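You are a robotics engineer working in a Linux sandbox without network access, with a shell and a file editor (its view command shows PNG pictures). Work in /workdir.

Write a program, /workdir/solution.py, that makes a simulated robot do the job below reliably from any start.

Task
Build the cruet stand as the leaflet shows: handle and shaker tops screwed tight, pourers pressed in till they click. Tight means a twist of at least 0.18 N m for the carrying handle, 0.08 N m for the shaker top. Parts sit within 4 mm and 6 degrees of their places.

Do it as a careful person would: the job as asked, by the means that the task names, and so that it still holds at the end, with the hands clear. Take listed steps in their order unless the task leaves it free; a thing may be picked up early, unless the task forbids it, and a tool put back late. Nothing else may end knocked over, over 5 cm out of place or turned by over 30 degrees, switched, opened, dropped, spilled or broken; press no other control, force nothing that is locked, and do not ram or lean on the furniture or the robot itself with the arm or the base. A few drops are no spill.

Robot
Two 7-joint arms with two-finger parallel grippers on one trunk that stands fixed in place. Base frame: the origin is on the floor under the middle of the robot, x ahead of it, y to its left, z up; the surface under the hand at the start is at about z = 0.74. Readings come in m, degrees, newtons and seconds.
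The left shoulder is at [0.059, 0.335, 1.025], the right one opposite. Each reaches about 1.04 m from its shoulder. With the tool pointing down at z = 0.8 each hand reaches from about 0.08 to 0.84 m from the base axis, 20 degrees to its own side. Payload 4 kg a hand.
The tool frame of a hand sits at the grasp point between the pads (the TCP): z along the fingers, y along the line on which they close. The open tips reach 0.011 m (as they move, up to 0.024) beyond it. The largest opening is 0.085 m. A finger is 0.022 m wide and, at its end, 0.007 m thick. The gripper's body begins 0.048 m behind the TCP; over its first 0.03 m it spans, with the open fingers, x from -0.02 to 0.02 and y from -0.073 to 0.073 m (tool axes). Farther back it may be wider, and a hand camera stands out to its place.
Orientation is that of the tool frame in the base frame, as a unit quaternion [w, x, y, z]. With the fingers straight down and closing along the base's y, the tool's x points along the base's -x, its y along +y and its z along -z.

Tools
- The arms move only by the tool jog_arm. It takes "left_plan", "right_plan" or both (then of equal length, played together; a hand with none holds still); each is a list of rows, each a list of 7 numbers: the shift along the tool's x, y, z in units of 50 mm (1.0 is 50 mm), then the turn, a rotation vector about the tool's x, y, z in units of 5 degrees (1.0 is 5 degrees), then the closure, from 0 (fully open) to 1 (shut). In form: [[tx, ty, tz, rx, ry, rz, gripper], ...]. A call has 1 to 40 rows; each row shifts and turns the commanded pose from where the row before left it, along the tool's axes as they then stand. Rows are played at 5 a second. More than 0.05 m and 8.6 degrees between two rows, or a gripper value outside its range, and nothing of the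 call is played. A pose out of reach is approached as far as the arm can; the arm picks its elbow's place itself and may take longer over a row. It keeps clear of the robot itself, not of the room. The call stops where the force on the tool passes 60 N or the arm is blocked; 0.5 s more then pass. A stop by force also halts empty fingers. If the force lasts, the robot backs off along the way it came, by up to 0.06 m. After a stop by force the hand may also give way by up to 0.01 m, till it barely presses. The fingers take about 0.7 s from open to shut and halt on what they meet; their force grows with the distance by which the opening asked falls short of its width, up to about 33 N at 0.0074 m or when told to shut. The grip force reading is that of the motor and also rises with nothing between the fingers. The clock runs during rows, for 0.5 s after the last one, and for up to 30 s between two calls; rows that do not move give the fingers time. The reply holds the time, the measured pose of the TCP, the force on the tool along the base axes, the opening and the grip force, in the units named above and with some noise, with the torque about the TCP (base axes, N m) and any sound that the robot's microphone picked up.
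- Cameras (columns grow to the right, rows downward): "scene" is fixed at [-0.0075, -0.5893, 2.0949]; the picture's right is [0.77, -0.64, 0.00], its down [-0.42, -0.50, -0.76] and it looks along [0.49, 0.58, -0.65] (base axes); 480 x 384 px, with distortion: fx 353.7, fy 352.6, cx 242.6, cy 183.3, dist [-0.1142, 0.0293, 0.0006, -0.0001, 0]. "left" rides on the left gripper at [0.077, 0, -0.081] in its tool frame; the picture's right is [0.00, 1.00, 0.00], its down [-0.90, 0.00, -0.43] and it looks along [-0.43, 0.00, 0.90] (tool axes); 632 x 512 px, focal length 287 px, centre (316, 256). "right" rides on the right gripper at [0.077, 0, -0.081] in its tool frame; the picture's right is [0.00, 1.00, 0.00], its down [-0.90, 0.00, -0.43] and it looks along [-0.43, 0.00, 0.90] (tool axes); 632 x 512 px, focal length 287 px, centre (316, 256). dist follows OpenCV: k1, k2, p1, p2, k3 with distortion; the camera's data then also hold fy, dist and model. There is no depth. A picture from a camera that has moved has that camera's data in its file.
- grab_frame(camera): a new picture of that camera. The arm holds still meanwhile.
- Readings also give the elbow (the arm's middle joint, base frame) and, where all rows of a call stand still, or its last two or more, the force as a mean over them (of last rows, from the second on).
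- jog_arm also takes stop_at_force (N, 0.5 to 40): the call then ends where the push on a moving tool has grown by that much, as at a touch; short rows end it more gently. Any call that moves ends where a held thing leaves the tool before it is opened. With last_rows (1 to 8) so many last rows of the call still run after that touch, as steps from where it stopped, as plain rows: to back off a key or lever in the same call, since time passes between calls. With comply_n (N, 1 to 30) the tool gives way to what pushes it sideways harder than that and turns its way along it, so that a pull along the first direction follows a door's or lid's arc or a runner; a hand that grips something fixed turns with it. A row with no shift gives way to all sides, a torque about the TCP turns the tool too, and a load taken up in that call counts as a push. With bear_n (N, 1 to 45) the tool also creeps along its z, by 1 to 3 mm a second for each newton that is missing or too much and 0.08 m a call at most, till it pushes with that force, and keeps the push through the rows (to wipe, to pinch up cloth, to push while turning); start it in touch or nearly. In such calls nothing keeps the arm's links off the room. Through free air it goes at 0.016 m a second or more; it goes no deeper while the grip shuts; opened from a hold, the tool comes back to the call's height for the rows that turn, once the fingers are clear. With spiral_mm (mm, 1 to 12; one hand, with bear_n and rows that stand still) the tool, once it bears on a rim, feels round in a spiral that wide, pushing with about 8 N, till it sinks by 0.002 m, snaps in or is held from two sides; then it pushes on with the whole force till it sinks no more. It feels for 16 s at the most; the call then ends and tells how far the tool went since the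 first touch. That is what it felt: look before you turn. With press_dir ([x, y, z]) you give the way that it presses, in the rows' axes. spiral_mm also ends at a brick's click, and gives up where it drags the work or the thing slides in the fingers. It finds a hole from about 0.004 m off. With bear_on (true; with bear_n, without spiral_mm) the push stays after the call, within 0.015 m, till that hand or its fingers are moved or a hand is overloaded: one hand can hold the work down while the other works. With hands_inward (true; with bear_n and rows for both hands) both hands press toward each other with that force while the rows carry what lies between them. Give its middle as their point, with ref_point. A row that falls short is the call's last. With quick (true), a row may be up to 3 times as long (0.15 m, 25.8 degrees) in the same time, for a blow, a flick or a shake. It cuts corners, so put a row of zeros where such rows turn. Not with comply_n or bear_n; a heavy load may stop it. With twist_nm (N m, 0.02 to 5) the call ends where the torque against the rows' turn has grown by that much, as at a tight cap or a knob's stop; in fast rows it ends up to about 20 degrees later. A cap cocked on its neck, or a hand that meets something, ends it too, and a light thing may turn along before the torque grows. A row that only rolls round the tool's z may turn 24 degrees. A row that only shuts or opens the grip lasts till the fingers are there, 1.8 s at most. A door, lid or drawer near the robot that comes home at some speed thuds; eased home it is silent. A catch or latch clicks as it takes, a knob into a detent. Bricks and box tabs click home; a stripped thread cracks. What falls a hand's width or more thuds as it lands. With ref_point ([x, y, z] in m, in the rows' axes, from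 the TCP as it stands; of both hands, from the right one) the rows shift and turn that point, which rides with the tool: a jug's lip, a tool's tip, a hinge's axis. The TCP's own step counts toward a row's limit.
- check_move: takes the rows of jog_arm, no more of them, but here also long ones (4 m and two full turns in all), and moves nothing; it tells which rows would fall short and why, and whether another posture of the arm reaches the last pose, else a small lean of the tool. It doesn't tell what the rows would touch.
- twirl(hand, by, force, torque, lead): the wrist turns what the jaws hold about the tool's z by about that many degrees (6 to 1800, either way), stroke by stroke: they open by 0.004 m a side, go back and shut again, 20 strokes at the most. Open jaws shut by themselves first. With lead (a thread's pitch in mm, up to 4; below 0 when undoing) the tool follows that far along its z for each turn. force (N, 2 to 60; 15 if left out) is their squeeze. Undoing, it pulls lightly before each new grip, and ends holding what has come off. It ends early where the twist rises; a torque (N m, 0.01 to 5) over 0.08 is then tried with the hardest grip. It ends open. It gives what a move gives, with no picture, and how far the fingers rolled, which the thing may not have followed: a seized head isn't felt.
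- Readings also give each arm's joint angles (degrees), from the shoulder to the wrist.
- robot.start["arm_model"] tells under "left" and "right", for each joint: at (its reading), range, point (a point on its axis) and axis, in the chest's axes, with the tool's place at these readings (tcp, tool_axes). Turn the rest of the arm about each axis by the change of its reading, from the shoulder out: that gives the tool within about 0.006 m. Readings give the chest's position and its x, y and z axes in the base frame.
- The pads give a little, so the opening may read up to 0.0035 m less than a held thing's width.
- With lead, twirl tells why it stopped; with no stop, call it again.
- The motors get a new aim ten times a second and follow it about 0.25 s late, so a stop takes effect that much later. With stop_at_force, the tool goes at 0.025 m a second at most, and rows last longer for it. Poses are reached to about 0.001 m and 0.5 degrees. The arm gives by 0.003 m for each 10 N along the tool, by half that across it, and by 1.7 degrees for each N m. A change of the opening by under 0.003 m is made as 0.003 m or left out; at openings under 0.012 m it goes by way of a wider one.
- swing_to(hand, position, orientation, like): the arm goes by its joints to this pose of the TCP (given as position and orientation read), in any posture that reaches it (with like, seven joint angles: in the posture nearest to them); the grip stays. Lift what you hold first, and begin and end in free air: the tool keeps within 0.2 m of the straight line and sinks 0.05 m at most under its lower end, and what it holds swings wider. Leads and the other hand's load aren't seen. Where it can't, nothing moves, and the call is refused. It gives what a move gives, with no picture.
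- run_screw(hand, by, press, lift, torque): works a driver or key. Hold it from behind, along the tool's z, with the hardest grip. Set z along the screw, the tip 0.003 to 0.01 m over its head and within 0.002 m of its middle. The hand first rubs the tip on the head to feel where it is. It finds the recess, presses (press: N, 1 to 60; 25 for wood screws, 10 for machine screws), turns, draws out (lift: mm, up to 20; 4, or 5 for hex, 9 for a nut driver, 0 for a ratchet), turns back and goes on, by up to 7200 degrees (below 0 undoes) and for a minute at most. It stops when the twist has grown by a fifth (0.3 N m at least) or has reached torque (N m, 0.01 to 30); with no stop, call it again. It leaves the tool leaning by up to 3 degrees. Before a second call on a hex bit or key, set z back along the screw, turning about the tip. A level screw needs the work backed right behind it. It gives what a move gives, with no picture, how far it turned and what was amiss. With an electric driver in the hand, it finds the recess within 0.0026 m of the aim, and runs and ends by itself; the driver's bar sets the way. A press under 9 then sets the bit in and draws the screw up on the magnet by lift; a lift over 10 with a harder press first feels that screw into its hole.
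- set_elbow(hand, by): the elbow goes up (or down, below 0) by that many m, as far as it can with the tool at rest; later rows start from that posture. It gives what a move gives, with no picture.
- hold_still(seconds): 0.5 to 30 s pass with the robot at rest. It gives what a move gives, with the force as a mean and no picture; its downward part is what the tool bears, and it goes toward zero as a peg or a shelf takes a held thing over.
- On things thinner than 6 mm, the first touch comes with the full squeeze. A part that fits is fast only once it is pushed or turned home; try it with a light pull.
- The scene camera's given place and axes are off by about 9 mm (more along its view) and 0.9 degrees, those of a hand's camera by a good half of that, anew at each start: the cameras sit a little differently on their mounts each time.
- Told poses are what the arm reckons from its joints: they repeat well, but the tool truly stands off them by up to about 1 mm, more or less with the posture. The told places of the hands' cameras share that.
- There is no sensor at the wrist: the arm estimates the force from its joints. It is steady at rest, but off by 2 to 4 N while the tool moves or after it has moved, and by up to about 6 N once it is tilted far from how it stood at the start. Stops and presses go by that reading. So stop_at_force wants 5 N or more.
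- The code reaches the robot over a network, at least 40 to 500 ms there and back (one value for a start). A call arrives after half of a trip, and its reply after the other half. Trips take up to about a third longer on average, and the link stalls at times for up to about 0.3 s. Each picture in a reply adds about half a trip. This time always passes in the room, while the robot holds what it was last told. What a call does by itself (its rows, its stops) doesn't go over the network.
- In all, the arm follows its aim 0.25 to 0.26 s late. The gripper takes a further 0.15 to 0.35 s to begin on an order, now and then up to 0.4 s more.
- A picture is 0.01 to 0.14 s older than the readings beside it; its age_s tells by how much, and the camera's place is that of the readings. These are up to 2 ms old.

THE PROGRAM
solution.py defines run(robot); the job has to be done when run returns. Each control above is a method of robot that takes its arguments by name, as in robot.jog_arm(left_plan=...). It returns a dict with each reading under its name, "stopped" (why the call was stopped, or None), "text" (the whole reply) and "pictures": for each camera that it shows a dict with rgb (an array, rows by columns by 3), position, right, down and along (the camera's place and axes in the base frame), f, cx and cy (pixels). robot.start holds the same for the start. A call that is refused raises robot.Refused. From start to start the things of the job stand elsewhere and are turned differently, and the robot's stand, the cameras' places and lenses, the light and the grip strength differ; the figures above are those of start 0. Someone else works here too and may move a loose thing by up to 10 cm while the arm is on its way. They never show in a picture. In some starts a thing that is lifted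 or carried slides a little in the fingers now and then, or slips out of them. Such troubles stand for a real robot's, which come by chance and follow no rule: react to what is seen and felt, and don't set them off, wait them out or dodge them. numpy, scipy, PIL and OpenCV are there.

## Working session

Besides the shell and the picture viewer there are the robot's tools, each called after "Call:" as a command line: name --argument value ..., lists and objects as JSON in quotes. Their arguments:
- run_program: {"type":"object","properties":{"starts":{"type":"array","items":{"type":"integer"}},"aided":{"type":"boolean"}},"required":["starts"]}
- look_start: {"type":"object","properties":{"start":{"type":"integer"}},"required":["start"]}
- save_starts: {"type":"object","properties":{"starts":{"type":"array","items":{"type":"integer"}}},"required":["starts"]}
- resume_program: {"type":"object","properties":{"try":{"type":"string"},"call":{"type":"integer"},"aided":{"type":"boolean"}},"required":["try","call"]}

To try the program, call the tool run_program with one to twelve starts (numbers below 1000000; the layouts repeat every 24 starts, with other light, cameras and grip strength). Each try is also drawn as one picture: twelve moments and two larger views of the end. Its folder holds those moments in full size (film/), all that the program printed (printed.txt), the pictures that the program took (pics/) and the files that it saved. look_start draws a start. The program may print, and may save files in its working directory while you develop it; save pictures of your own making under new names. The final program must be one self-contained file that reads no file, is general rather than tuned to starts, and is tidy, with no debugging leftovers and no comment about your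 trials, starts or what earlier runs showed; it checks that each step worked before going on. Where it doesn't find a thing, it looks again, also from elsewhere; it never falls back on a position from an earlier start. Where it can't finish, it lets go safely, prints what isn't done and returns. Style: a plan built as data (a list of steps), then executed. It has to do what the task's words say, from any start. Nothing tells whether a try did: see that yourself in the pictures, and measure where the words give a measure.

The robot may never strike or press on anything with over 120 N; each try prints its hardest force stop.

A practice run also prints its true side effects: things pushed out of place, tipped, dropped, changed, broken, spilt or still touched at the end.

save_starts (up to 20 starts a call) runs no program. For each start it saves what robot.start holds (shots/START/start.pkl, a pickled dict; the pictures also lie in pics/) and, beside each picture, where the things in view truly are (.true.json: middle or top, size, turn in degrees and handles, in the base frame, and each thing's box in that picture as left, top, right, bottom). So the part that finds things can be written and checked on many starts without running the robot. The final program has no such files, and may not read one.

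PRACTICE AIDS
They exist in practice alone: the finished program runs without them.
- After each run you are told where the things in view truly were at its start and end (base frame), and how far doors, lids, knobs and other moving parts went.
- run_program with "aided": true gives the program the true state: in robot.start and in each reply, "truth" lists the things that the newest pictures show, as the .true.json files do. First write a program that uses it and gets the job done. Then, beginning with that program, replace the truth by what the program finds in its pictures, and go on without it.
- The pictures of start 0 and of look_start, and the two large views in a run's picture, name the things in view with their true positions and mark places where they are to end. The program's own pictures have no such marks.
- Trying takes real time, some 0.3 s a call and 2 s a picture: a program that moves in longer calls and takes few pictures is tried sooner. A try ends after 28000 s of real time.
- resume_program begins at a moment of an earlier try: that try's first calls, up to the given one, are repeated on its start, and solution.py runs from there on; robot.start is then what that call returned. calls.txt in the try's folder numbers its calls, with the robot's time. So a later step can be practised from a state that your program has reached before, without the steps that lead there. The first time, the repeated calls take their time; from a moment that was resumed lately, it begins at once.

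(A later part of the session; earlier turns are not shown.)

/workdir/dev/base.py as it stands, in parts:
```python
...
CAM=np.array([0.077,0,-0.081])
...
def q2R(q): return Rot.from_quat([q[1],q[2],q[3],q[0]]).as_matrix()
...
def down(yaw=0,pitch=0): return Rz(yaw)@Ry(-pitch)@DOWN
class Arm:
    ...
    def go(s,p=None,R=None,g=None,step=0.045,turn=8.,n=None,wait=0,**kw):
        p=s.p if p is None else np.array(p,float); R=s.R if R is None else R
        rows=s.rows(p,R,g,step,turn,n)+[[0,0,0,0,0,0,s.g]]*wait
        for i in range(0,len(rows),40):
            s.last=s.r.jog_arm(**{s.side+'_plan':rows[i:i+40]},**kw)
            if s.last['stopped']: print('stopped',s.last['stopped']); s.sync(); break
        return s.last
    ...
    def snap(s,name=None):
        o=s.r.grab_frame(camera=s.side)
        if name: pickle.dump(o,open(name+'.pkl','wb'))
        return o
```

Call:
run_program --starts '[16]' --aided true

```text
start 16: the program ran to its end; ended at 14 s after 15 calls; force stops 0; side effects: none; picture: runs/004_start16/film.png
truly, at the start (base frame, m): cruet stand middle [0.549, -0.033, 0.774], turned -1.0 degrees; holed rail middle [0.545, 0.23, 0.774], turned -90.0 degrees; green oil cruet middle [0.674, -0.322, 0.806], turned 25.0 degrees; brown vinegar cruet middle [0.693, -0.22, 0.806], turned -68.0 degrees; white salt shaker middle [0.6, -0.315, 0.783], turned -90.0 degrees; black pepper shaker middle [0.627, -0.203, 0.783], turned -117.0 degrees; blue toothpick pot middle [0.508, -0.151, 0.783], turned -179.0 degrees; carrying handle middle [0.678, 0.179, 0.772], turned 150.0 degrees; pourer middle [0.655, 0.29, 0.772], turned -90.0 degrees; pourer middle [0.679, 0.116, 0.75], turned -100.0 degrees; shaker top middle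 [0.563, -0.21, 0.758], turned -42.0 degrees; shaker top middle [0.541, -0.308, 0.758], turned 92.0 degrees; red drying board middle [0.6, 0.23, 0.756], turned -90.0 degrees; white cruet board middle [0.6, -0.25, 0.745], turned -90.0 degrees; cruet stand leaflet middle [0.865, 0.037, 0.873], turned -92.0 degrees; blue saucer middle [0.52, -0.6, 0.758], turned -90.0 degrees
truly, at the end (base frame, m): cruet stand middle [0.549, -0.033, 0.774], turned -1.0 degrees; holed rail middle [0.545, 0.23, 0.774], turned -90.0 degrees; green oil cruet middle [0.674, -0.322, 0.806], turned 25.0 degrees; brown vinegar cruet middle [0.693, -0.22, 0.806], turned -68.0 degrees; white salt shaker middle [0.6, -0.315, 0.783], turned -90.0 degrees; black pepper shaker middle [0.627, -0.203, 0.783], turned -117.0 degrees; blue toothpick pot middle [0.508, -0.151, 0.783], turned -179.0 degrees; carrying handle middle [0.678, 0.179, 0.772], turned 150.0 degrees; pourer middle [0.679, 0.116, 0.75], turned -100.0 degrees; shaker top middle [0.563, -0.21, 0.758], turned -42.0 degrees; shaker top middle [0.541, -0.308, 0.758], turned 92.0 degrees; cruet stand leaflet middle [0.865, 0.037, 0.873], turned -92.0 degrees; white cruet board middle [0.6, -0.25, 0.745], turned -90.0 degrees; blue saucer middle [0.52, -0.6, 0.758], turned -90.0 degrees; red drying board middle [0.6, 0.23, 0.756], turned -90.0 degrees; glass holder middle [0.64, -0.597, 0.775], turned -90.0 degrees
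time_s: 3.4
left_position: [0.6801, 0.0392, 1.0009]
left_orientation: [0.256, -0.002, 0.967, 0.0]
left_force: [-0.3, 0.7, 0.7]
left_wrist_torque: [-0.18, 0.05, -0.28]
left_grip_width: 0.0852
left_grasp_force: 0.0
left_joint angles: [20.7, 38.4, -21.3, 70.2, 37.7, 53.3, 127.2]
left_elbow: [0.3051, 0.2441, 1.356]
right_position: [0.4004, -0.3997, 1.0501]
right_orientation: [0.0, 0.001, 1.0, 0.0]
right_force: [0.8, 0.5, -0.9]
right_wrist_torque: [-0.32, 0.07, 0.09]
right_grip_width: 0.0852
right_grasp_force: 0.1
right_joint angles: [-70.6, 33.5, -94.1, 97.8, 33.5, 85.7, 152.8]
right_elbow: [0.124, -0.548, 1.3791]
left joints allow a turn about the tool's z of: [60.0, -360.0]
chest position: [0.0, -0.0001, 1.0249]
chest axes: [[1.0, 0.0, 0.0], [0.0, 1.0, 0.0], [0.0, 0.0, 1.0]]
dict_keys(['stopped', 'text', 'time_s', 'left_position', 'left_orientation', 'left_force', 'left_wrist_torque', 'left_grip_width', 'left_grasp_force', 'left_joint angles', 'left_elbow', 'right_position', 'right_orientation', 'right_force', 'right_wrist_torque', 'right_grip_width', 'right_grasp_force', 'right_joint angles', 'right_elbow', "left joints allow a turn about the tool's z of", 'chest position', 'chest axes', 'truth', 'pictures']) dict_keys([])
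taken
dict_keys(['stopped', 'text', 'taken', 'truth', 'pictures'])
[0.7997, 0.1702, 1.0002] [0.8  0.17 1.  ]
[0.7594, 0.1695, 0.9098] [0.76 0.17 0.91]
[0.7995, 0.0397, 0.9994] [0.8  0.04 1.  ]
[0.7594, 0.0397, 0.9106] [0.76 0.04 0.91]
[0.7977, -0.0893, 0.9993] [ 0.8  -0.09  1.  ]
[0.7592, -0.0898, 0.9102] [ 0.76 -0.09  0.91]
```

```bash
cd /workdir; ls runs/004_start16 runs/004_start16/pics; cat runs/004_start16/calls.txt | cut -c1-200; python3 -c "
import cv2,glob,numpy as np
fs=sorted(glob.glob('runs/004_start16/pics/*left.png'))[1:]
ims=[cv2.imread(f)[::-1,::-1] for f in fs]
cv2.imwrite('v/a.png',cv2.resize(ims[0][150:],None,fx=2.5,fy=2.5,interpolation=cv2.INTER_CUBIC))
cv2.imwrite('v/b.png',np.vstack([np.hstack(ims[1::2]),np.hstack(ims[2::2])]))
"
```

```text
runs/004_start16:
calls.txt
film
film.png
pics
printed.txt
solution.py

runs/004_start16/pics:
000_left.json
000_left.png
000_right.json
000_right.png
000_scene.json
000_scene.png
003_left.json
003_left.png
006_left.json
006_left.png
008_left.json
008_left.png
010_left.json
010_left.png
012_left.json
012_left.png
015_left.json
015_left.png
017_left.json
017_left.png
1 2.0 s jog_arm
2 3.4 s jog_arm
3 3.5 s grab_frame
4 5.1 s jog_arm
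5 5.2 s grab_frame
6 6.7 s jog_arm
7 6.8 s grab_frame
8 8.3 s jog_arm
9 8.4 s grab_frame
10 9.8 s jog_arm
11 9.9 s grab_frame
12 12.2 s jog_arm
13 12.3 s grab_frame
14 13.9 s jog_arm
15 14.1 s grab_frame
```

View /workdir/v/a.png

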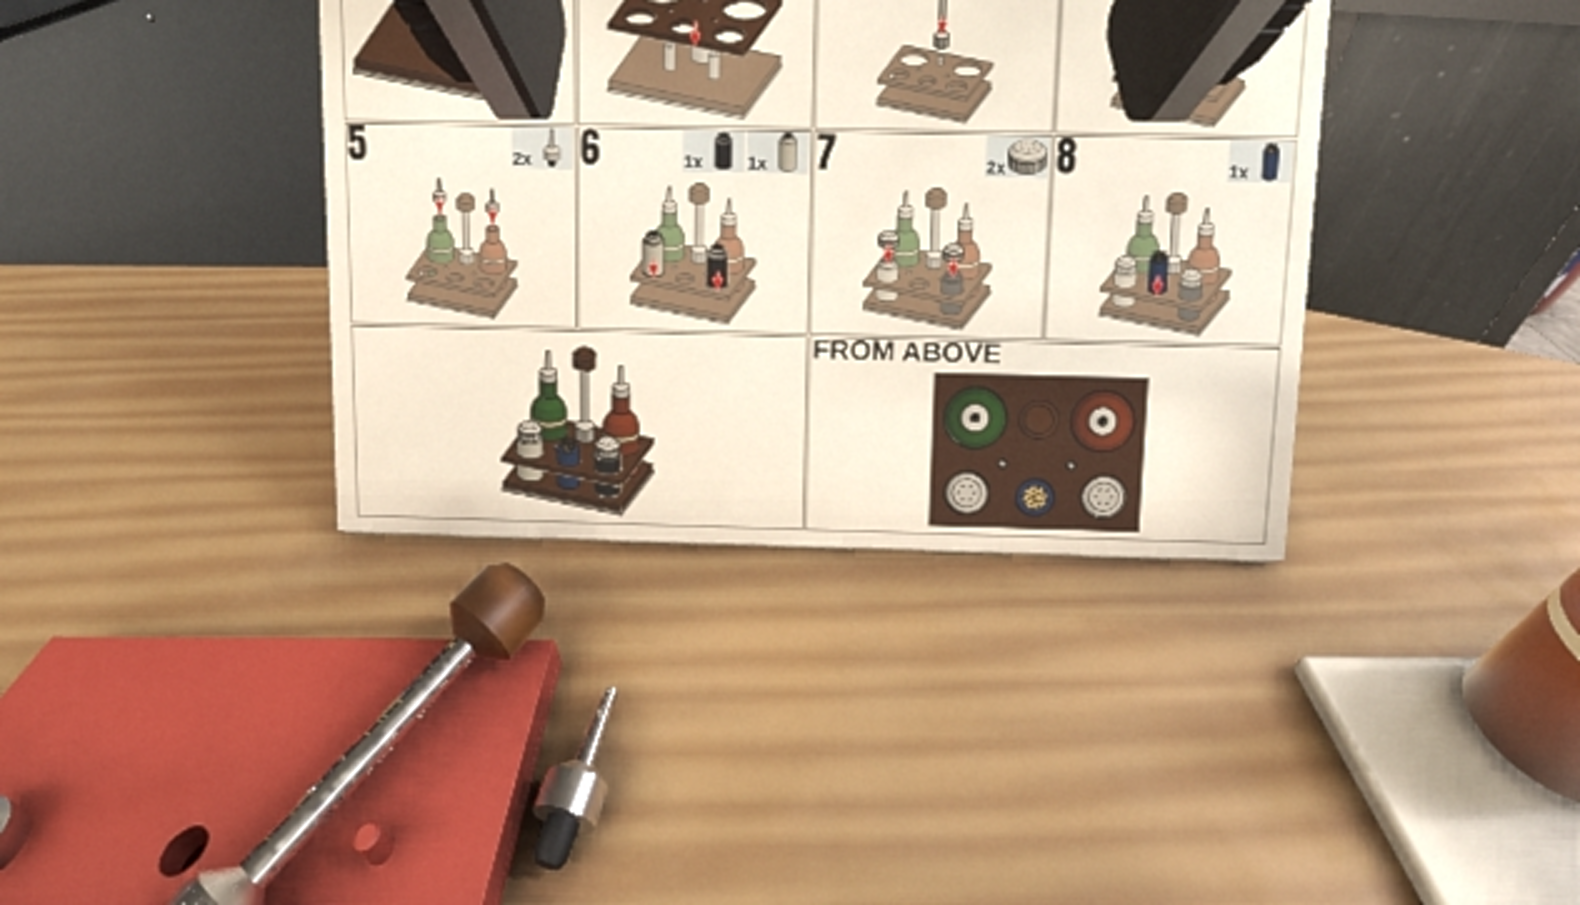

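View /workdir/v/b.png

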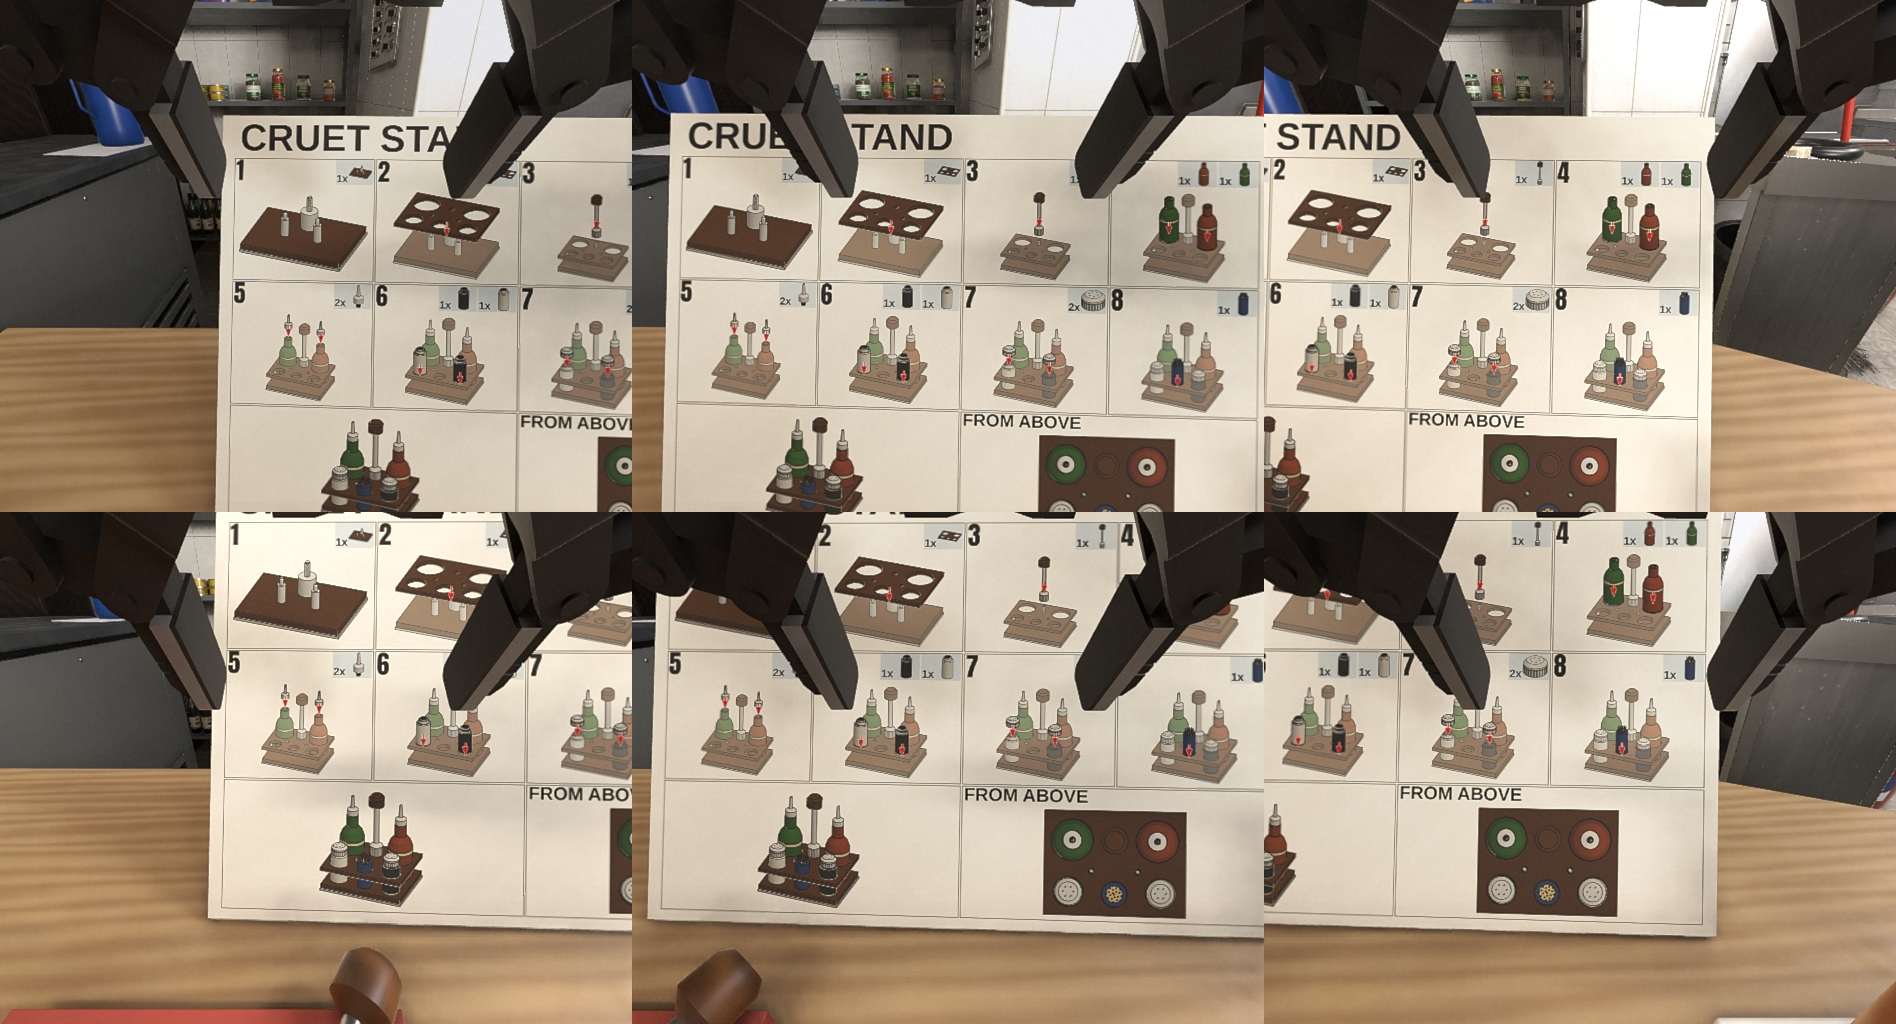

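```bash
cd /workdir; python3 - <<'E'
import pickle,numpy as np,sys
sys.path.insert(0,'dev')
from base import *
for s in range(24):
    d=pickle.load(open(f'shots/{s}/start.pkl','rb'))
    out=[]
    for h in('left','right'):
        p=d['pictures'][h];R=q2R(np.array(d[h+'_orientation']));t=np.array(d[h+'_position'])
        out.append((R.T@(p['position']-t),R.T@p['along'],p['f'],p['cx'],p['rgb'].shape[:2],'dist' in p))
    if s<6 or out[0][2]!=287.2 or out[0][5]: print(s,*out[0],*out[1][2:])
E
cat > dev/t2.py <<'E'
def look(A,target,dist,yaw,elev):
    # camera looks at target from given distance; elev = angle of view from straight down
    R=down(yaw,elev-25.5)
    al=R@np.array([-0.43,0,0.903])
    c=np.array(target)-al*dist
    o=A.go(c-R@CAM,R)
    print(A.side,target,dist,yaw,elev,np.round(np.array(o[A.side+'_position'])-A.p,4),o[A.side+'_joint angles'])
    return A.snap()
def run(robot):
    L=Arm(robot,'left');R=Arm(robot,'right')
    R.go([0.4,-0.5,1.05],down())
    T={}
    for t in robot.start['truth']: T.setdefault(t['name'],[]).append(t)
    print(robot.start['truth'][0])
    s=np.array(T['cruet stand'][0]['centre'])
    for yaw,el,d in((0,25,.3),(-60,25,.3),(-120,25,.28),(40,25,.3),(0,0,.24),(-45,0,.2),(-45,45,.2),(0,55,.22),(-90,55,.22)):
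        look(L,s,d,yaw,el)
    L.go(L.p+[0,0,.1],down())
    s=np.array(T['holed rail'][0]['centre'])
    for yaw,el,d in((0,0,.26),(-90,0,.26),(-90,45,.26),(0,50,.24)):
        look(L,s,d,yaw,el)
    L.go(L.p+[0,0,.1],down())
    L.go([0.4,0.4,1.05],down())
    s=np.array(T['white cruet board'][0]['centre'])+[0,0,.04]
    for yaw,el,d in((0,25,.3),(60,25,.3),(120,25,.3),(-40,25,.3),(0,0,.27),(0,55,.27),(60,55,.27)):
        look(R,s,d,yaw,el)
E
cat dev/base.py dev/t2.py > solution.py
```

```text
0 [ 0.0765 -0.     -0.0826] [-0.432   0.0011  0.9019] 287.2 316.0 (512, 632) False 287.2 316.0 (512, 632) False
1 [ 0.0765  0.0003 -0.0825] [-0.4307  0.0018  0.9026] 287.2 316.0 (512, 632) False 287.2 316.0 (512, 632) False
2 [ 0.0763 -0.0002 -0.0828] [-0.4307 -0.0005  0.9025] 287.2 316.0 (512, 632) False 287.2 316.0 (512, 632) False
3 [ 0.0766 -0.0008 -0.0829] [-0.4304 -0.0008  0.9027] 287.2 316.0 (512, 632) False 287.2 316.0 (512, 632) False
4 [ 0.0773 -0.0003 -0.0825] [-0.4299 -0.001   0.9028] 287.2 316.0 (512, 632) False 287.2 316.0 (512, 632) False
5 [ 0.0774  0.0002 -0.0828] [-0.4303  0.0011  0.9028] 287.2 316.0 (512, 632) False 287.2 316.0 (512, 632) False
```

Call:
run_program --starts '[16]' --aided true

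```text
start 16: the program ran to its end; ended at 61 s after 44 calls; force stops 0; side effects: none; picture: runs/005_start16/film.png
truly, at the start (base frame, m): cruet stand middle [0.549, -0.033, 0.774], turned -1.0 degrees; holed rail middle [0.545, 0.23, 0.774], turned -90.0 degrees; green oil cruet middle [0.674, -0.322, 0.806], turned 25.0 degrees; brown vinegar cruet middle [0.693, -0.22, 0.806], turned -68.0 degrees; white salt shaker middle [0.6, -0.315, 0.783], turned -90.0 degrees; black pepper shaker middle [0.627, -0.203, 0.783], turned -117.0 degrees; blue toothpick pot middle [0.508, -0.151, 0.783], turned -179.0 degrees; carrying handle middle [0.678, 0.179, 0.772], turned 150.0 degrees; pourer middle [0.655, 0.29, 0.772], turned -90.0 degrees; pourer middle [0.679, 0.116, 0.75], turned -100.0 degrees; shaker top middle [0.563, -0.21, 0.758], turned -42.0 degrees; shaker top middle [0.541, -0.308, 0.758], turned 92.0 degrees; red drying board middle [0.6, 0.23, 0.756], turned -90.0 degrees; white cruet board middle [0.6, -0.25, 0.745], turned -90.0 degrees; cruet stand leaflet middle [0.865, 0.037, 0.873], turned -92.0 degrees; blue saucer middle [0.52, -0.6, 0.758], turned -90.0 degrees
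truly, at the end (base frame, m): cruet stand middle [0.549, -0.033, 0.774], turned -1.0 degrees; holed rail middle [0.545, 0.23, 0.774], turned -90.0 degrees; green oil cruet middle [0.674, -0.322, 0.806], turned 25.0 degrees; brown vinegar cruet middle [0.693, -0.22, 0.806], turned -68.0 degrees; white salt shaker middle [0.6, -0.315, 0.783], turned -90.0 degrees; black pepper shaker middle [0.627, -0.203, 0.783], turned -117.0 degrees; blue toothpick pot middle [0.508, -0.151, 0.783], turned -179.0 degrees; carrying handle middle [0.678, 0.179, 0.772], turned 150.0 degrees; pourer middle [0.655, 0.29, 0.772], turned -90.0 degrees; pourer middle [0.679, 0.116, 0.75], turned -100.0 degrees; shaker top middle [0.563, -0.21, 0.758], turned -42.0 degrees; shaker top middle [0.541, -0.308, 0.758], turned 92.0 degrees; white cruet board middle [0.6, -0.25, 0.745], turned -90.0 degrees; blue saucer middle [0.52, -0.6, 0.758], turned -90.0 degrees; glass holder middle [0.64, -0.597, 0.775], turned -90.0 degrees; white serving board middle [0.615, -0.6, 0.745], turned -90.0 degrees
{'name': 'cruet stand', 'centre': [0.549, -0.033, 0.774], 'size': [0.16, 0.12, 0.068], 'yaw': -1.0, 'tilt': 0, 'foot_top_z': [0.74, 0.808]}
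left [ 0.549 -0.033  0.774] 0.3 0 25 [-0.0007 -0.0013 -0.    ] [25.5, 42.7, -29.7, 63.9, 19.8, 78.5, 127.4]
left [ 0.549 -0.033  0.774] 0.3 -60 25 [-0.      0.0002  0.0004] [7.7, 53.9, -67.7, 64.6, 48.1, 89.1, 175.6]
left [ 0.549 -0.033  0.774] 0.28 -120 25 [-0.0379  0.006   0.0144] [9.4, 77.1, -113.4, 63.5, 88.3, 116.9, 175.2]
left [ 0.549 -0.033  0.774] 0.3 40 25 [ 0.0345 -0.0151  0.0141] [22.7, 63.1, -75.3, 40.4, 61.1, 101.2, 28.6]
left [ 0.549 -0.033  0.774] 0.24 0 0 [-0.0152  0.0282  0.0145] [0.4, 75.4, -91.5, 49.8, 54.2, 94.9, 76.6]
left [ 0.549 -0.033  0.774] 0.2 -45 0 [0.0041 0.0358 0.0245] [25.9, 79.4, -84.5, 2.4, 64.4, 118.1, 130.0]
left [ 0.549 -0.033  0.774] 0.2 -45 45 [-0.0163 -0.0391  0.0249] [15.0, 63.8, -78.2, 83.1, 81.0, 88.9, 70.1]
left [ 0.549 -0.033  0.774] 0.22 0 55 [ 0.031  -0.0614  0.0244] [40.9, 69.2, -58.4, 43.0, 73.8, 107.0, 45.6]
left [ 0.549 -0.033  0.774] 0.22 -90 55 [-0.0682 -0.0351  0.0245] [-5.4, 56.4, -81.0, 113.8, 93.0, 63.2, 96.5]
left [0.545 0.23  0.774] 0.26 0 0 [-0.248  -0.1035  0.0242] [-36.9, 56.8, -98.5, 113.8, 38.4, 65.2, 47.1]
left [0.545 0.23  0.774] 0.26 -90 0 [-0.2006 -0.1169  0.0235] [2.6, 64.2, -88.5, 82.2, 42.4, 106.2, 121.4]
left [0.545 0.23  0.774] 0.26 -90 45 [-0.3037 -0.1755  0.0246] [-20.6, 38.3, -115.1, 140.9, 60.9, 65.6, 80.7]
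left [0.545 0.23  0.774] 0.24 0 50 [-0.1905 -0.2032  0.0237] [37.0, 39.7, -52.5, 100.4, 43.4, 82.4, 14.3]
right [ 0.6   -0.25   0.785] 0.3 0 25 [-0.0007 -0.0002  0.0005] [-25.7, 46.9, -71.0, 79.9, 43.8, 83.7, 136.0]
right [ 0.6   -0.25   0.785] 0.3 60 25 [-0.0051  0.0061 -0.0005] [-25.5, 75.4, -114.8, 76.7, 80.3, 117.4, 175.4]
right [ 0.6   -0.25   0.785] 0.3 120 25 [-0.0563  0.0073 -0.0012] [-25.7, 75.5, -114.9, 77.4, 80.3, 117.1, 175.3]
right [ 0.6   -0.25   0.785] 0.3 -40 25 [ 0.0538  0.0195 -0.    ] [-13.5, 53.9, -69.0, 63.2, 49.0, 89.7, 29.2]
right [ 0.6   -0.25   0.785] 0.27 0 0 [-0.022  -0.0283 -0.0003] [-32.0, 69.2, -86.1, 58.5, 44.6, 94.3, 83.0]
right [ 0.6   -0.25   0.785] 0.27 0 55 [ 0.0712  0.1088 -0.0007] [8.5, 56.4, -60.4, 78.4, 68.6, 96.0, 38.9]
right [ 0.6   -0.25   0.785] 0.27 60 55 [-0.0565  0.1179 -0.0004] [-30.3, 46.3, -84.1, 127.0, 87.8, 66.6, 72.8]
```

```bash
cd /workdir; ls runs/005_start16/pics | grep png | tr '\n' ' '; python3 -c "
import cv2,glob,numpy as np
fs=sorted(glob.glob('runs/005_start16/pics/*left.png'))[1:]+sorted(glob.glob('runs/005_start16/pics/*right.png'))[1:]
ims=[cv2.resize(cv2.imread(f),None,fx=.6,fy=.6,interpolation=cv2.INTER_AREA) for f in fs]
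for i,f in zip(ims,fs): cv2.putText(i,f[-13:],(5,20),0,.6,(0,255,255),2)
cv2.imwrite('v/b.png',np.vstack([np.hstack(ims[i:i+5]) for i in range(0,20,5)]))
"
```

```text
000_left.png 000_right.png 000_scene.png 003_left.png 006_left.png 008_left.png 011_left.png 013_left.png 015_left.png 018_left.png 020_left.png 023_left.png 026_left.png 029_left.png 031_left.png 034_left.png 039_right.png 041_right.png 043_right.png 046_right.png 048_right.png 050_right.png 053_right.png 
```

View /workdir/v/b.png

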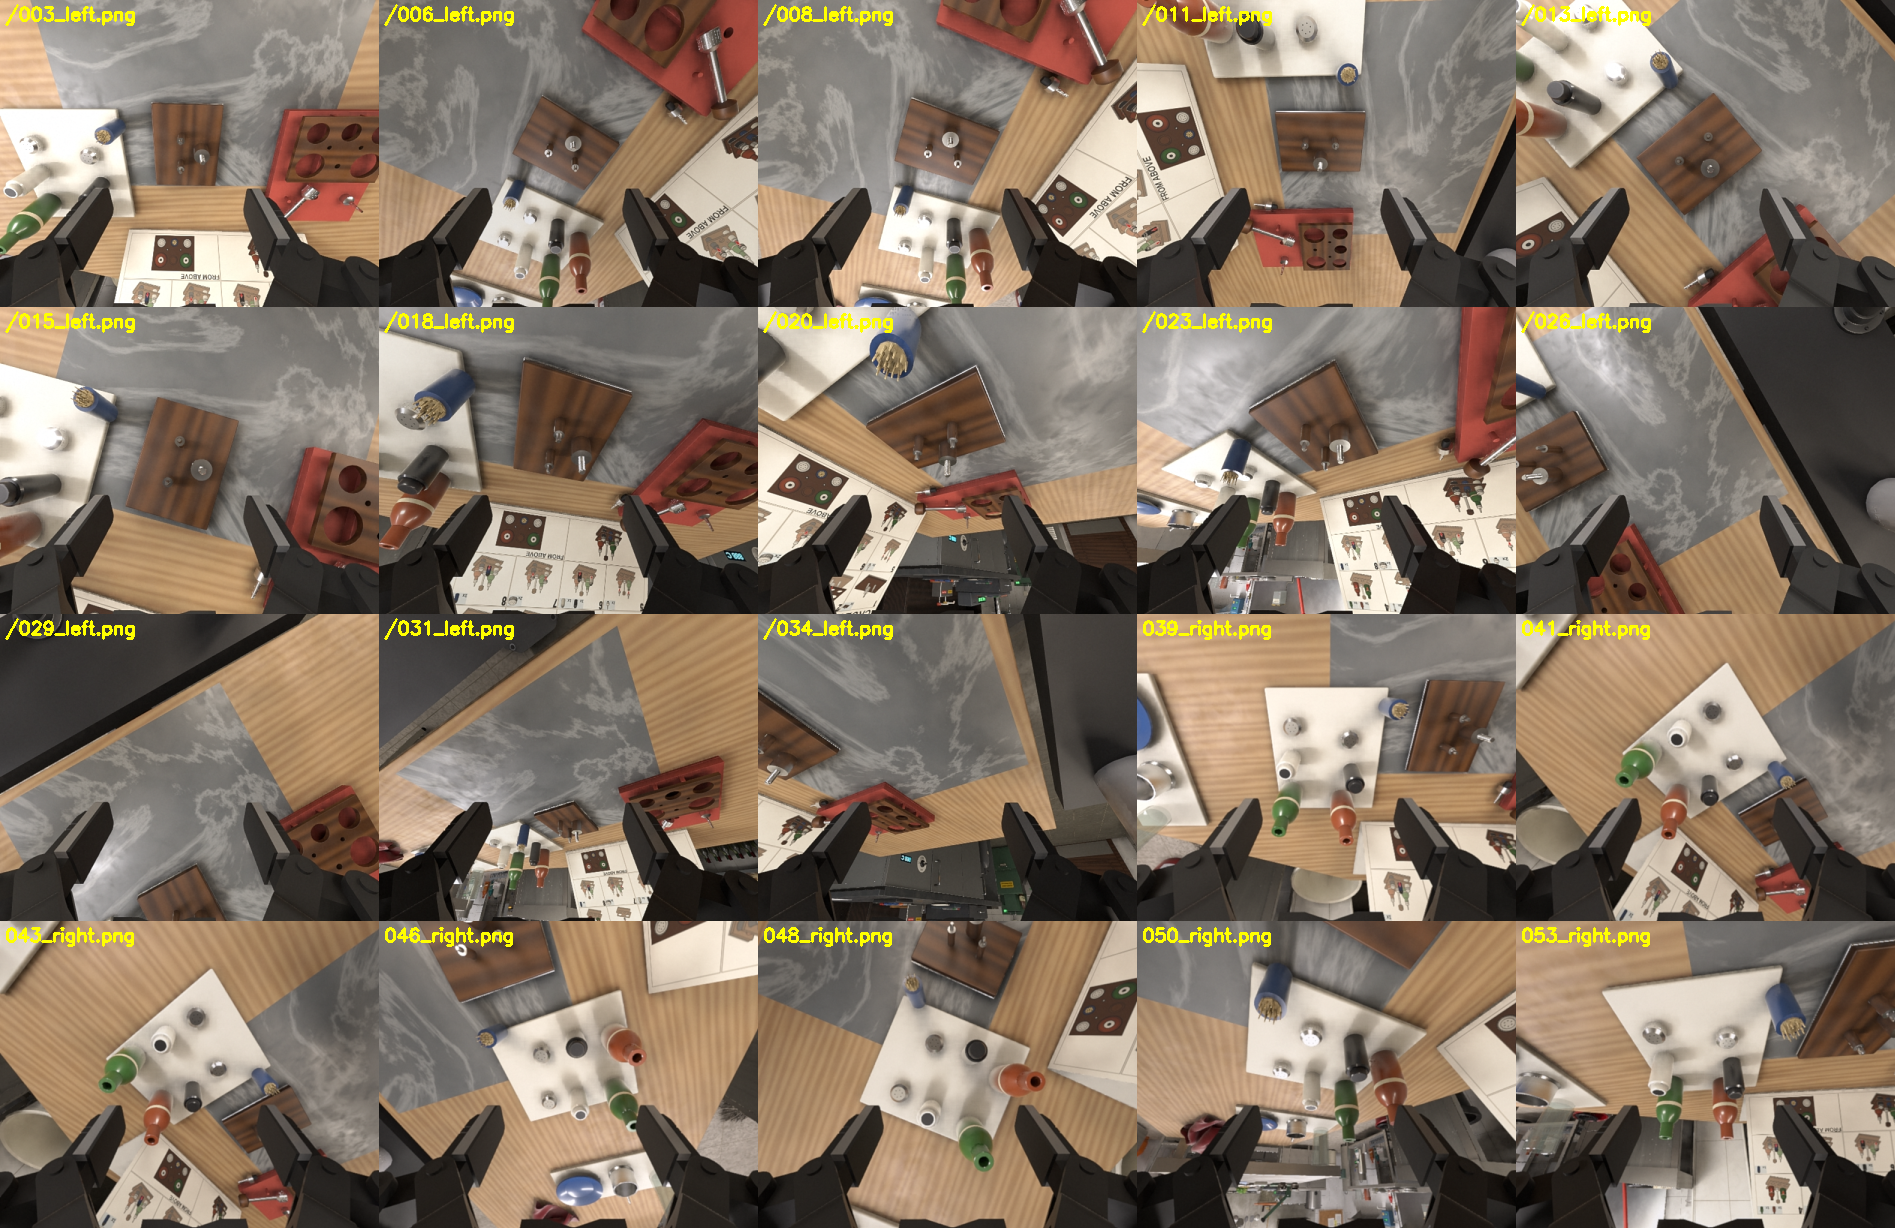

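View /workdir/runs/005_start16/film.png

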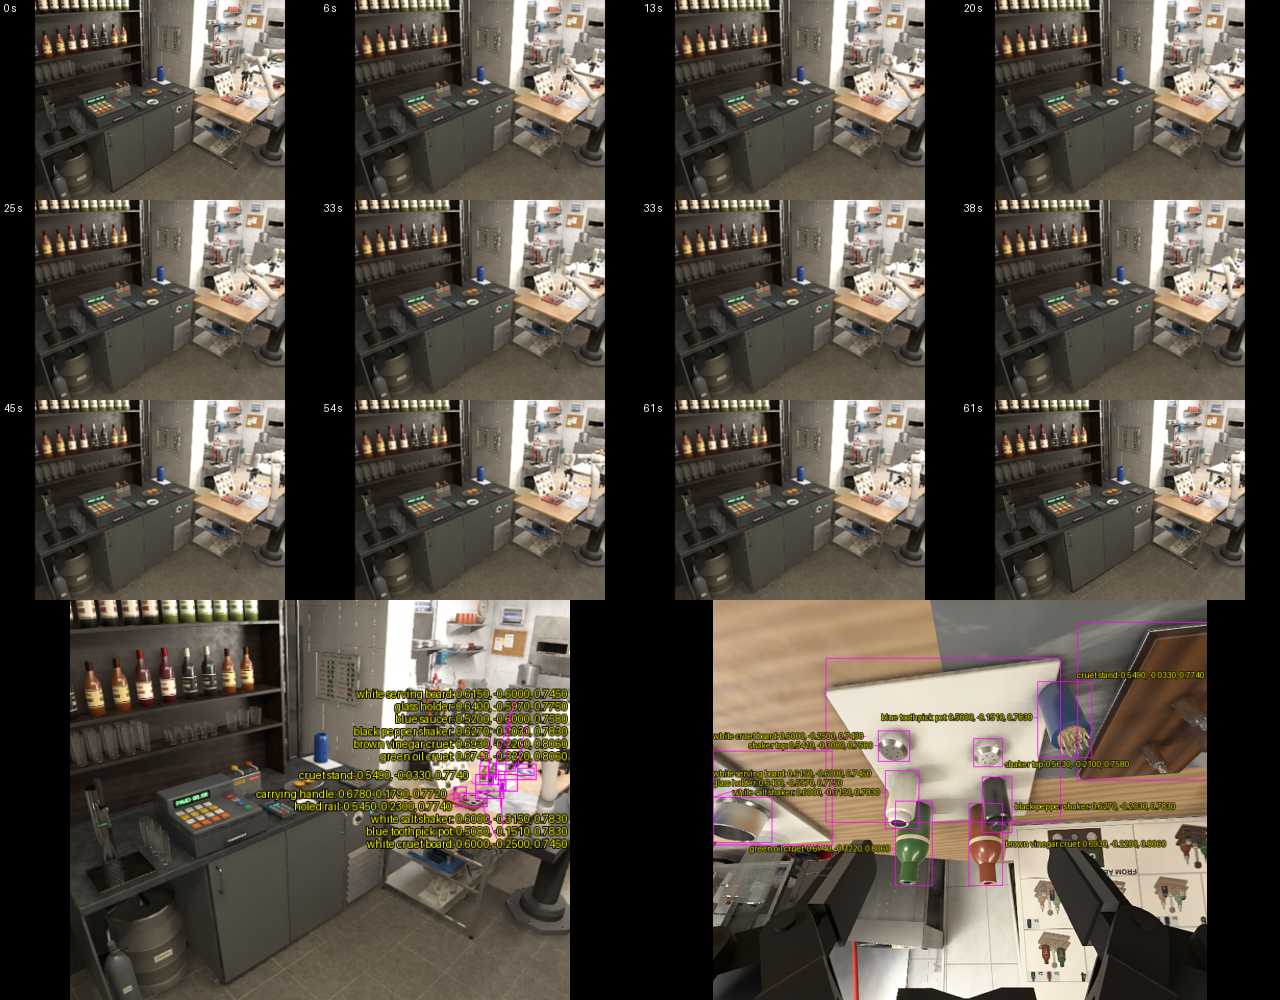

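```bash
cd /workdir; python3 -c "
import cv2,glob,numpy as np
def c(n,x,y,w=160,h=160,k=3.5):
    im=cv2.imread('runs/005_start16/pics/'+n+'.png')[y:y+h,x:x+w]
    return cv2.resize(im,None,fx=k,fy=k,interpolation=cv2.INTER_CUBIC)
a=np.hstack([c('023_left',230,140),c('020_left',220,140),c('015_left',240,180)])
b=np.hstack([c('050_right',250,150),c('053_right',170,150),c('006_left',460,40)])
cv2.imwrite('v/b.png',np.vstack([a,b]))
"
```

```text
(no output)
```

View /workdir/v/b.png

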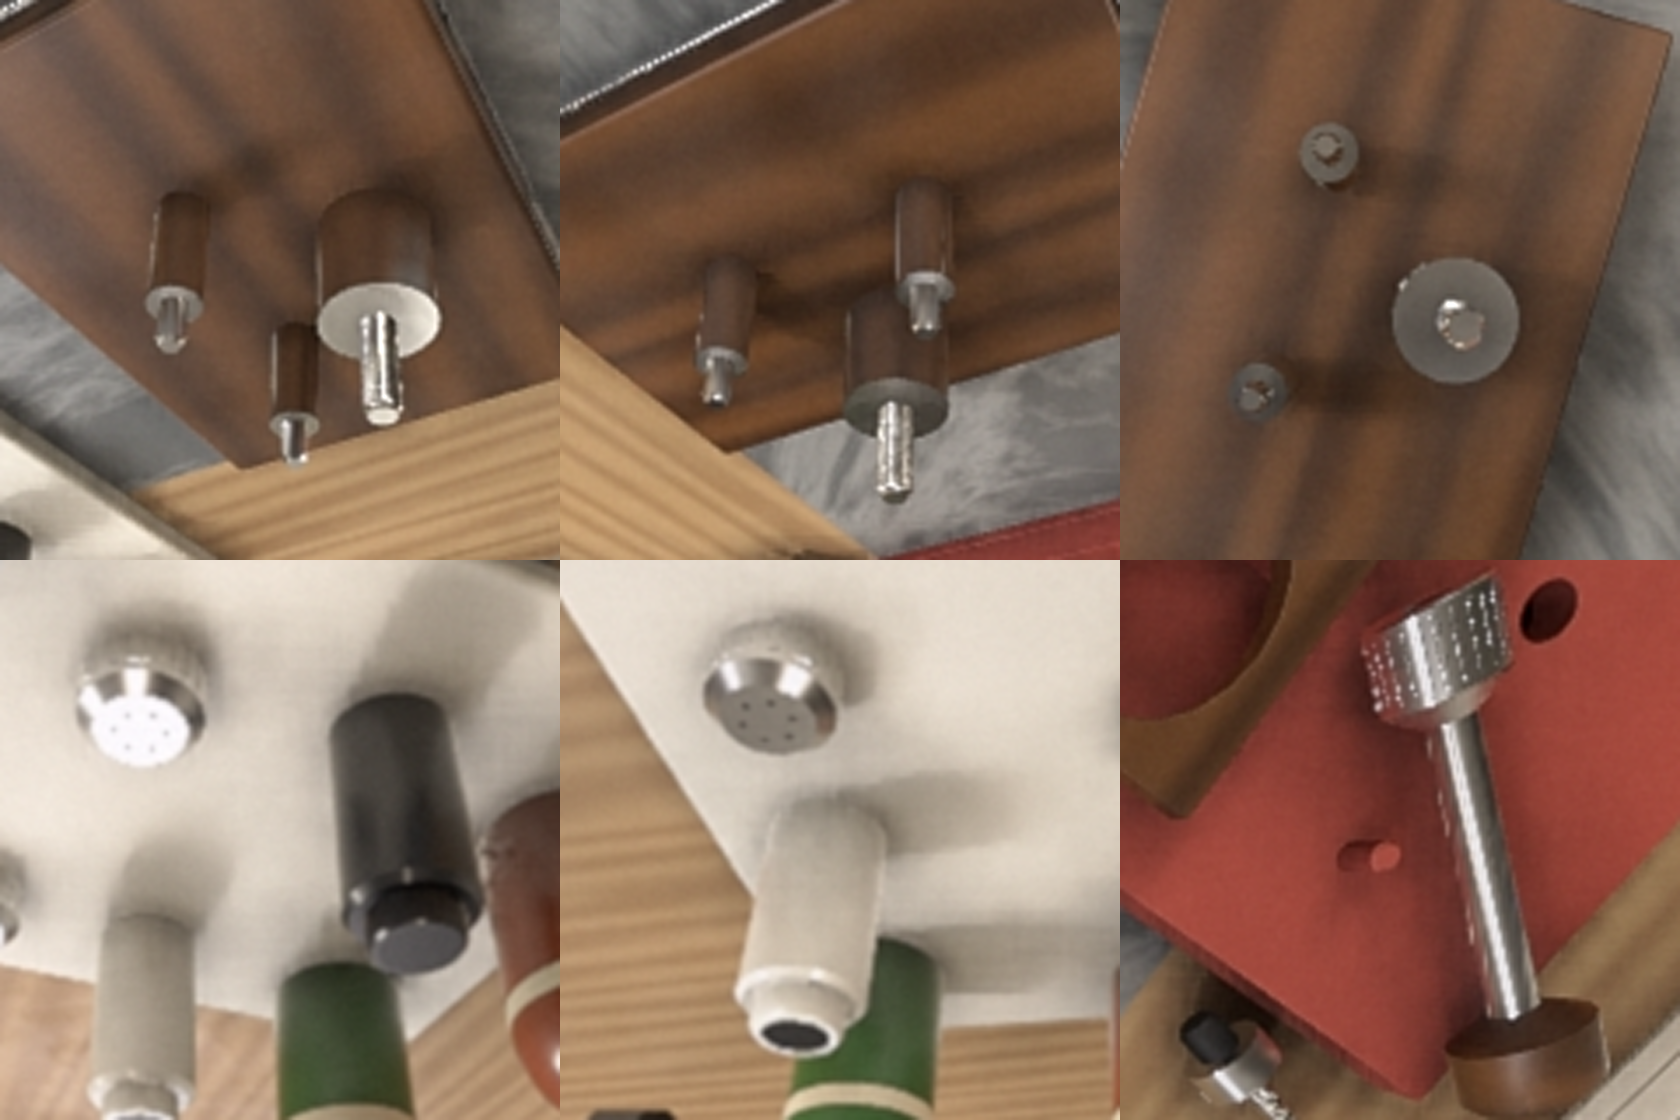

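```bash
cd /workdir; cat > dev/cal0.py <<'E'
import sys,glob,json,time
sys.path.insert(0,'/workdir/dev')
from base import *
from scipy.optimize import least_squares
def load(f):
    j=json.load(open(f[:-4]+'.json')); j['rgb']=cv2.imread(f)[:,:,::-1].copy(); return j
def pose(p):
    R=np.array([p['right'],p['down'],p['along']]).T
    u,_,vt=np.linalg.svd(R); return u@vt,np.array(p['position'])
def calib(pics,verbose=True,fitf=False):
    sift=cv2.SIFT_create(1500,contrastThreshold=0.015)
    F=[]
    for p in pics:
        g=cv2.cvtColor(p['rgb'],cv2.COLOR_RGB2GRAY)
        m=np.full(g.shape,255,np.uint8); m[300:,:220]=0; m[300:,410:]=0; m[430:]=0
        k,d=sift.detectAndCompute(g,m)
        uv=np.array([q.pt for q in k])+0.5
        F.append((np.c_[(uv-[p['cx'],p['cy']])/p['f'],np.ones(len(uv))],d))
    P=[pose(p) for p in pics]
    bf=cv2.BFMatcher(); I=[];J=[];A=[];B=[]
    for i in range(len(pics)):
        for j in range(i):
            if np.linalg.norm(P[i][1]-P[j][1])<0.03: continue
            for a,b in bf.knnMatch(F[i][1],F[j][1],2):
                if a.distance<0.7*b.distance: I.append(i);J.append(j);A.append(F[i][0][a.queryIdx]);B.append(F[j][0][a.trainIdx])
    I,J,A,B=map(np.array,(I,J,A,B)); Rs=np.array([p[0] for p in P]);Cs=np.array([p[1] for p in P])
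    def geo(x):
        R=Rs@Rot.from_rotvec(x[:3]).as_matrix();C=Cs+Rs@x[3:6]
        k=np.array([1+x[6],1+x[6],1]) if fitf else 1
        o=np.array([x[7],x[8],0]) if fitf else 0
        a=np.einsum('nij,nj->ni',R[I],A*k+o);b=np.einsum('nij,nj->ni',R[J],B*k+o)
        a/=np.linalg.norm(a,axis=1)[:,None];b/=np.linalg.norm(b,axis=1)[:,None]
        n=np.cross(a,b);nn=np.linalg.norm(n,axis=1);t=C[J]-C[I]
        s=np.einsum('ni,ni->n',np.cross(t,b),n)/nn**2;u=np.einsum('ni,ni->n',np.cross(t,a),n)/nn**2
        return 287*np.einsum('ni,ni->n',t,n)/nn/np.hypot(s,u),C[I]+a*s[:,None]
    x=np.zeros(9 if fitf else 6)
    for th in (20,4,2):
        e,X=geo(x);ok=(abs(e)<th)&(X[:,2]>0.7)&(X[:,2]<1.0)
        x=least_squares(lambda x:geo(x)[0][ok],x,loss='cauchy',f_scale=th/4,x_scale=.01).x
    e,X=geo(x)
    if verbose: print(len(e),ok.sum(),'rot',np.degrees(x[:3]),'t',x[3:]*1000,'med',np.median(abs(e[ok])),'z',np.percentile(X[ok,2],[10,30,50]))
    return x
if __name__=='__main__':
  for h in('left','right'):
    pics=[load(f) for f in sorted(glob.glob(f'runs/005_start16/pics/*{h}.png'))[1:]]
    t=time.time();calib(pics);print(time.time()-t)
    calib(pics,fitf=True)
    calib(pics[::2]);calib(pics[1::2]);calib(pics[:5])
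E
python3 dev/cal0.py
```

```text
4227 2891 rot [ 0.093  -0.1799 -0.1591] t [7.3184 0.4311 6.3485] med 0.15283588244033844 z [0.7406 0.7412 0.7416]
1.8550019264221191
4227 2888 rot [ 0.0903 -0.1441 -0.1616] t [ 7.7167  0.2968  6.4416  0.1972 -2.1043  0.3837] med 0.14866686476840005 z [0.7406 0.7413 0.7416]
1476 941 rot [ 0.1278 -0.1975 -0.151 ] t [7.4156 0.5973 6.4566] med 0.15225036625628108 z [0.7406 0.7413 0.7417]
666 484 rot [ 0.1023 -0.1598 -0.1516] t [7.192  0.5664 5.8011] med 0.14386355939602433 z [0.7407 0.7415 0.7417]
860 742 rot [ 0.1129 -0.1008 -0.3348] t [6.8745 0.4747 8.1808] med 0.14604826419398165 z [0.7404 0.7414 0.7419]
654 371 rot [-0.06    0.2205  0.0603] t [-1.5905  2.977   7.4709] med 0.23373220247520726 z [0.7386 0.7404 0.7415]
0.6912336349487305
654 373 rot [-0.2272  0.2445  0.0952] t [-1.23    3.3134  5.9342 -6.1756 -1.7733 -4.6817] med 0.2284264575737214 z [0.7382 0.7399 0.7413]
232 137 rot [0.109  0.2632 0.0376] t [-2.1332  3.9031  7.1829] med 0.3064309592121427 z [0.7394 0.741  0.7421]
65 34 rot [-0.7402  3.3127  0.9019] t [-16.4201   3.1914  54.7397] med 0.37322249816158903 z [0.7532 0.7581 0.7714]
428 296 rot [-0.0151  0.3367 -0.2234] t [-2.1782  3.0671  7.0727] med 0.22160627865208554 z [0.7378 0.7399 0.741 ]
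```

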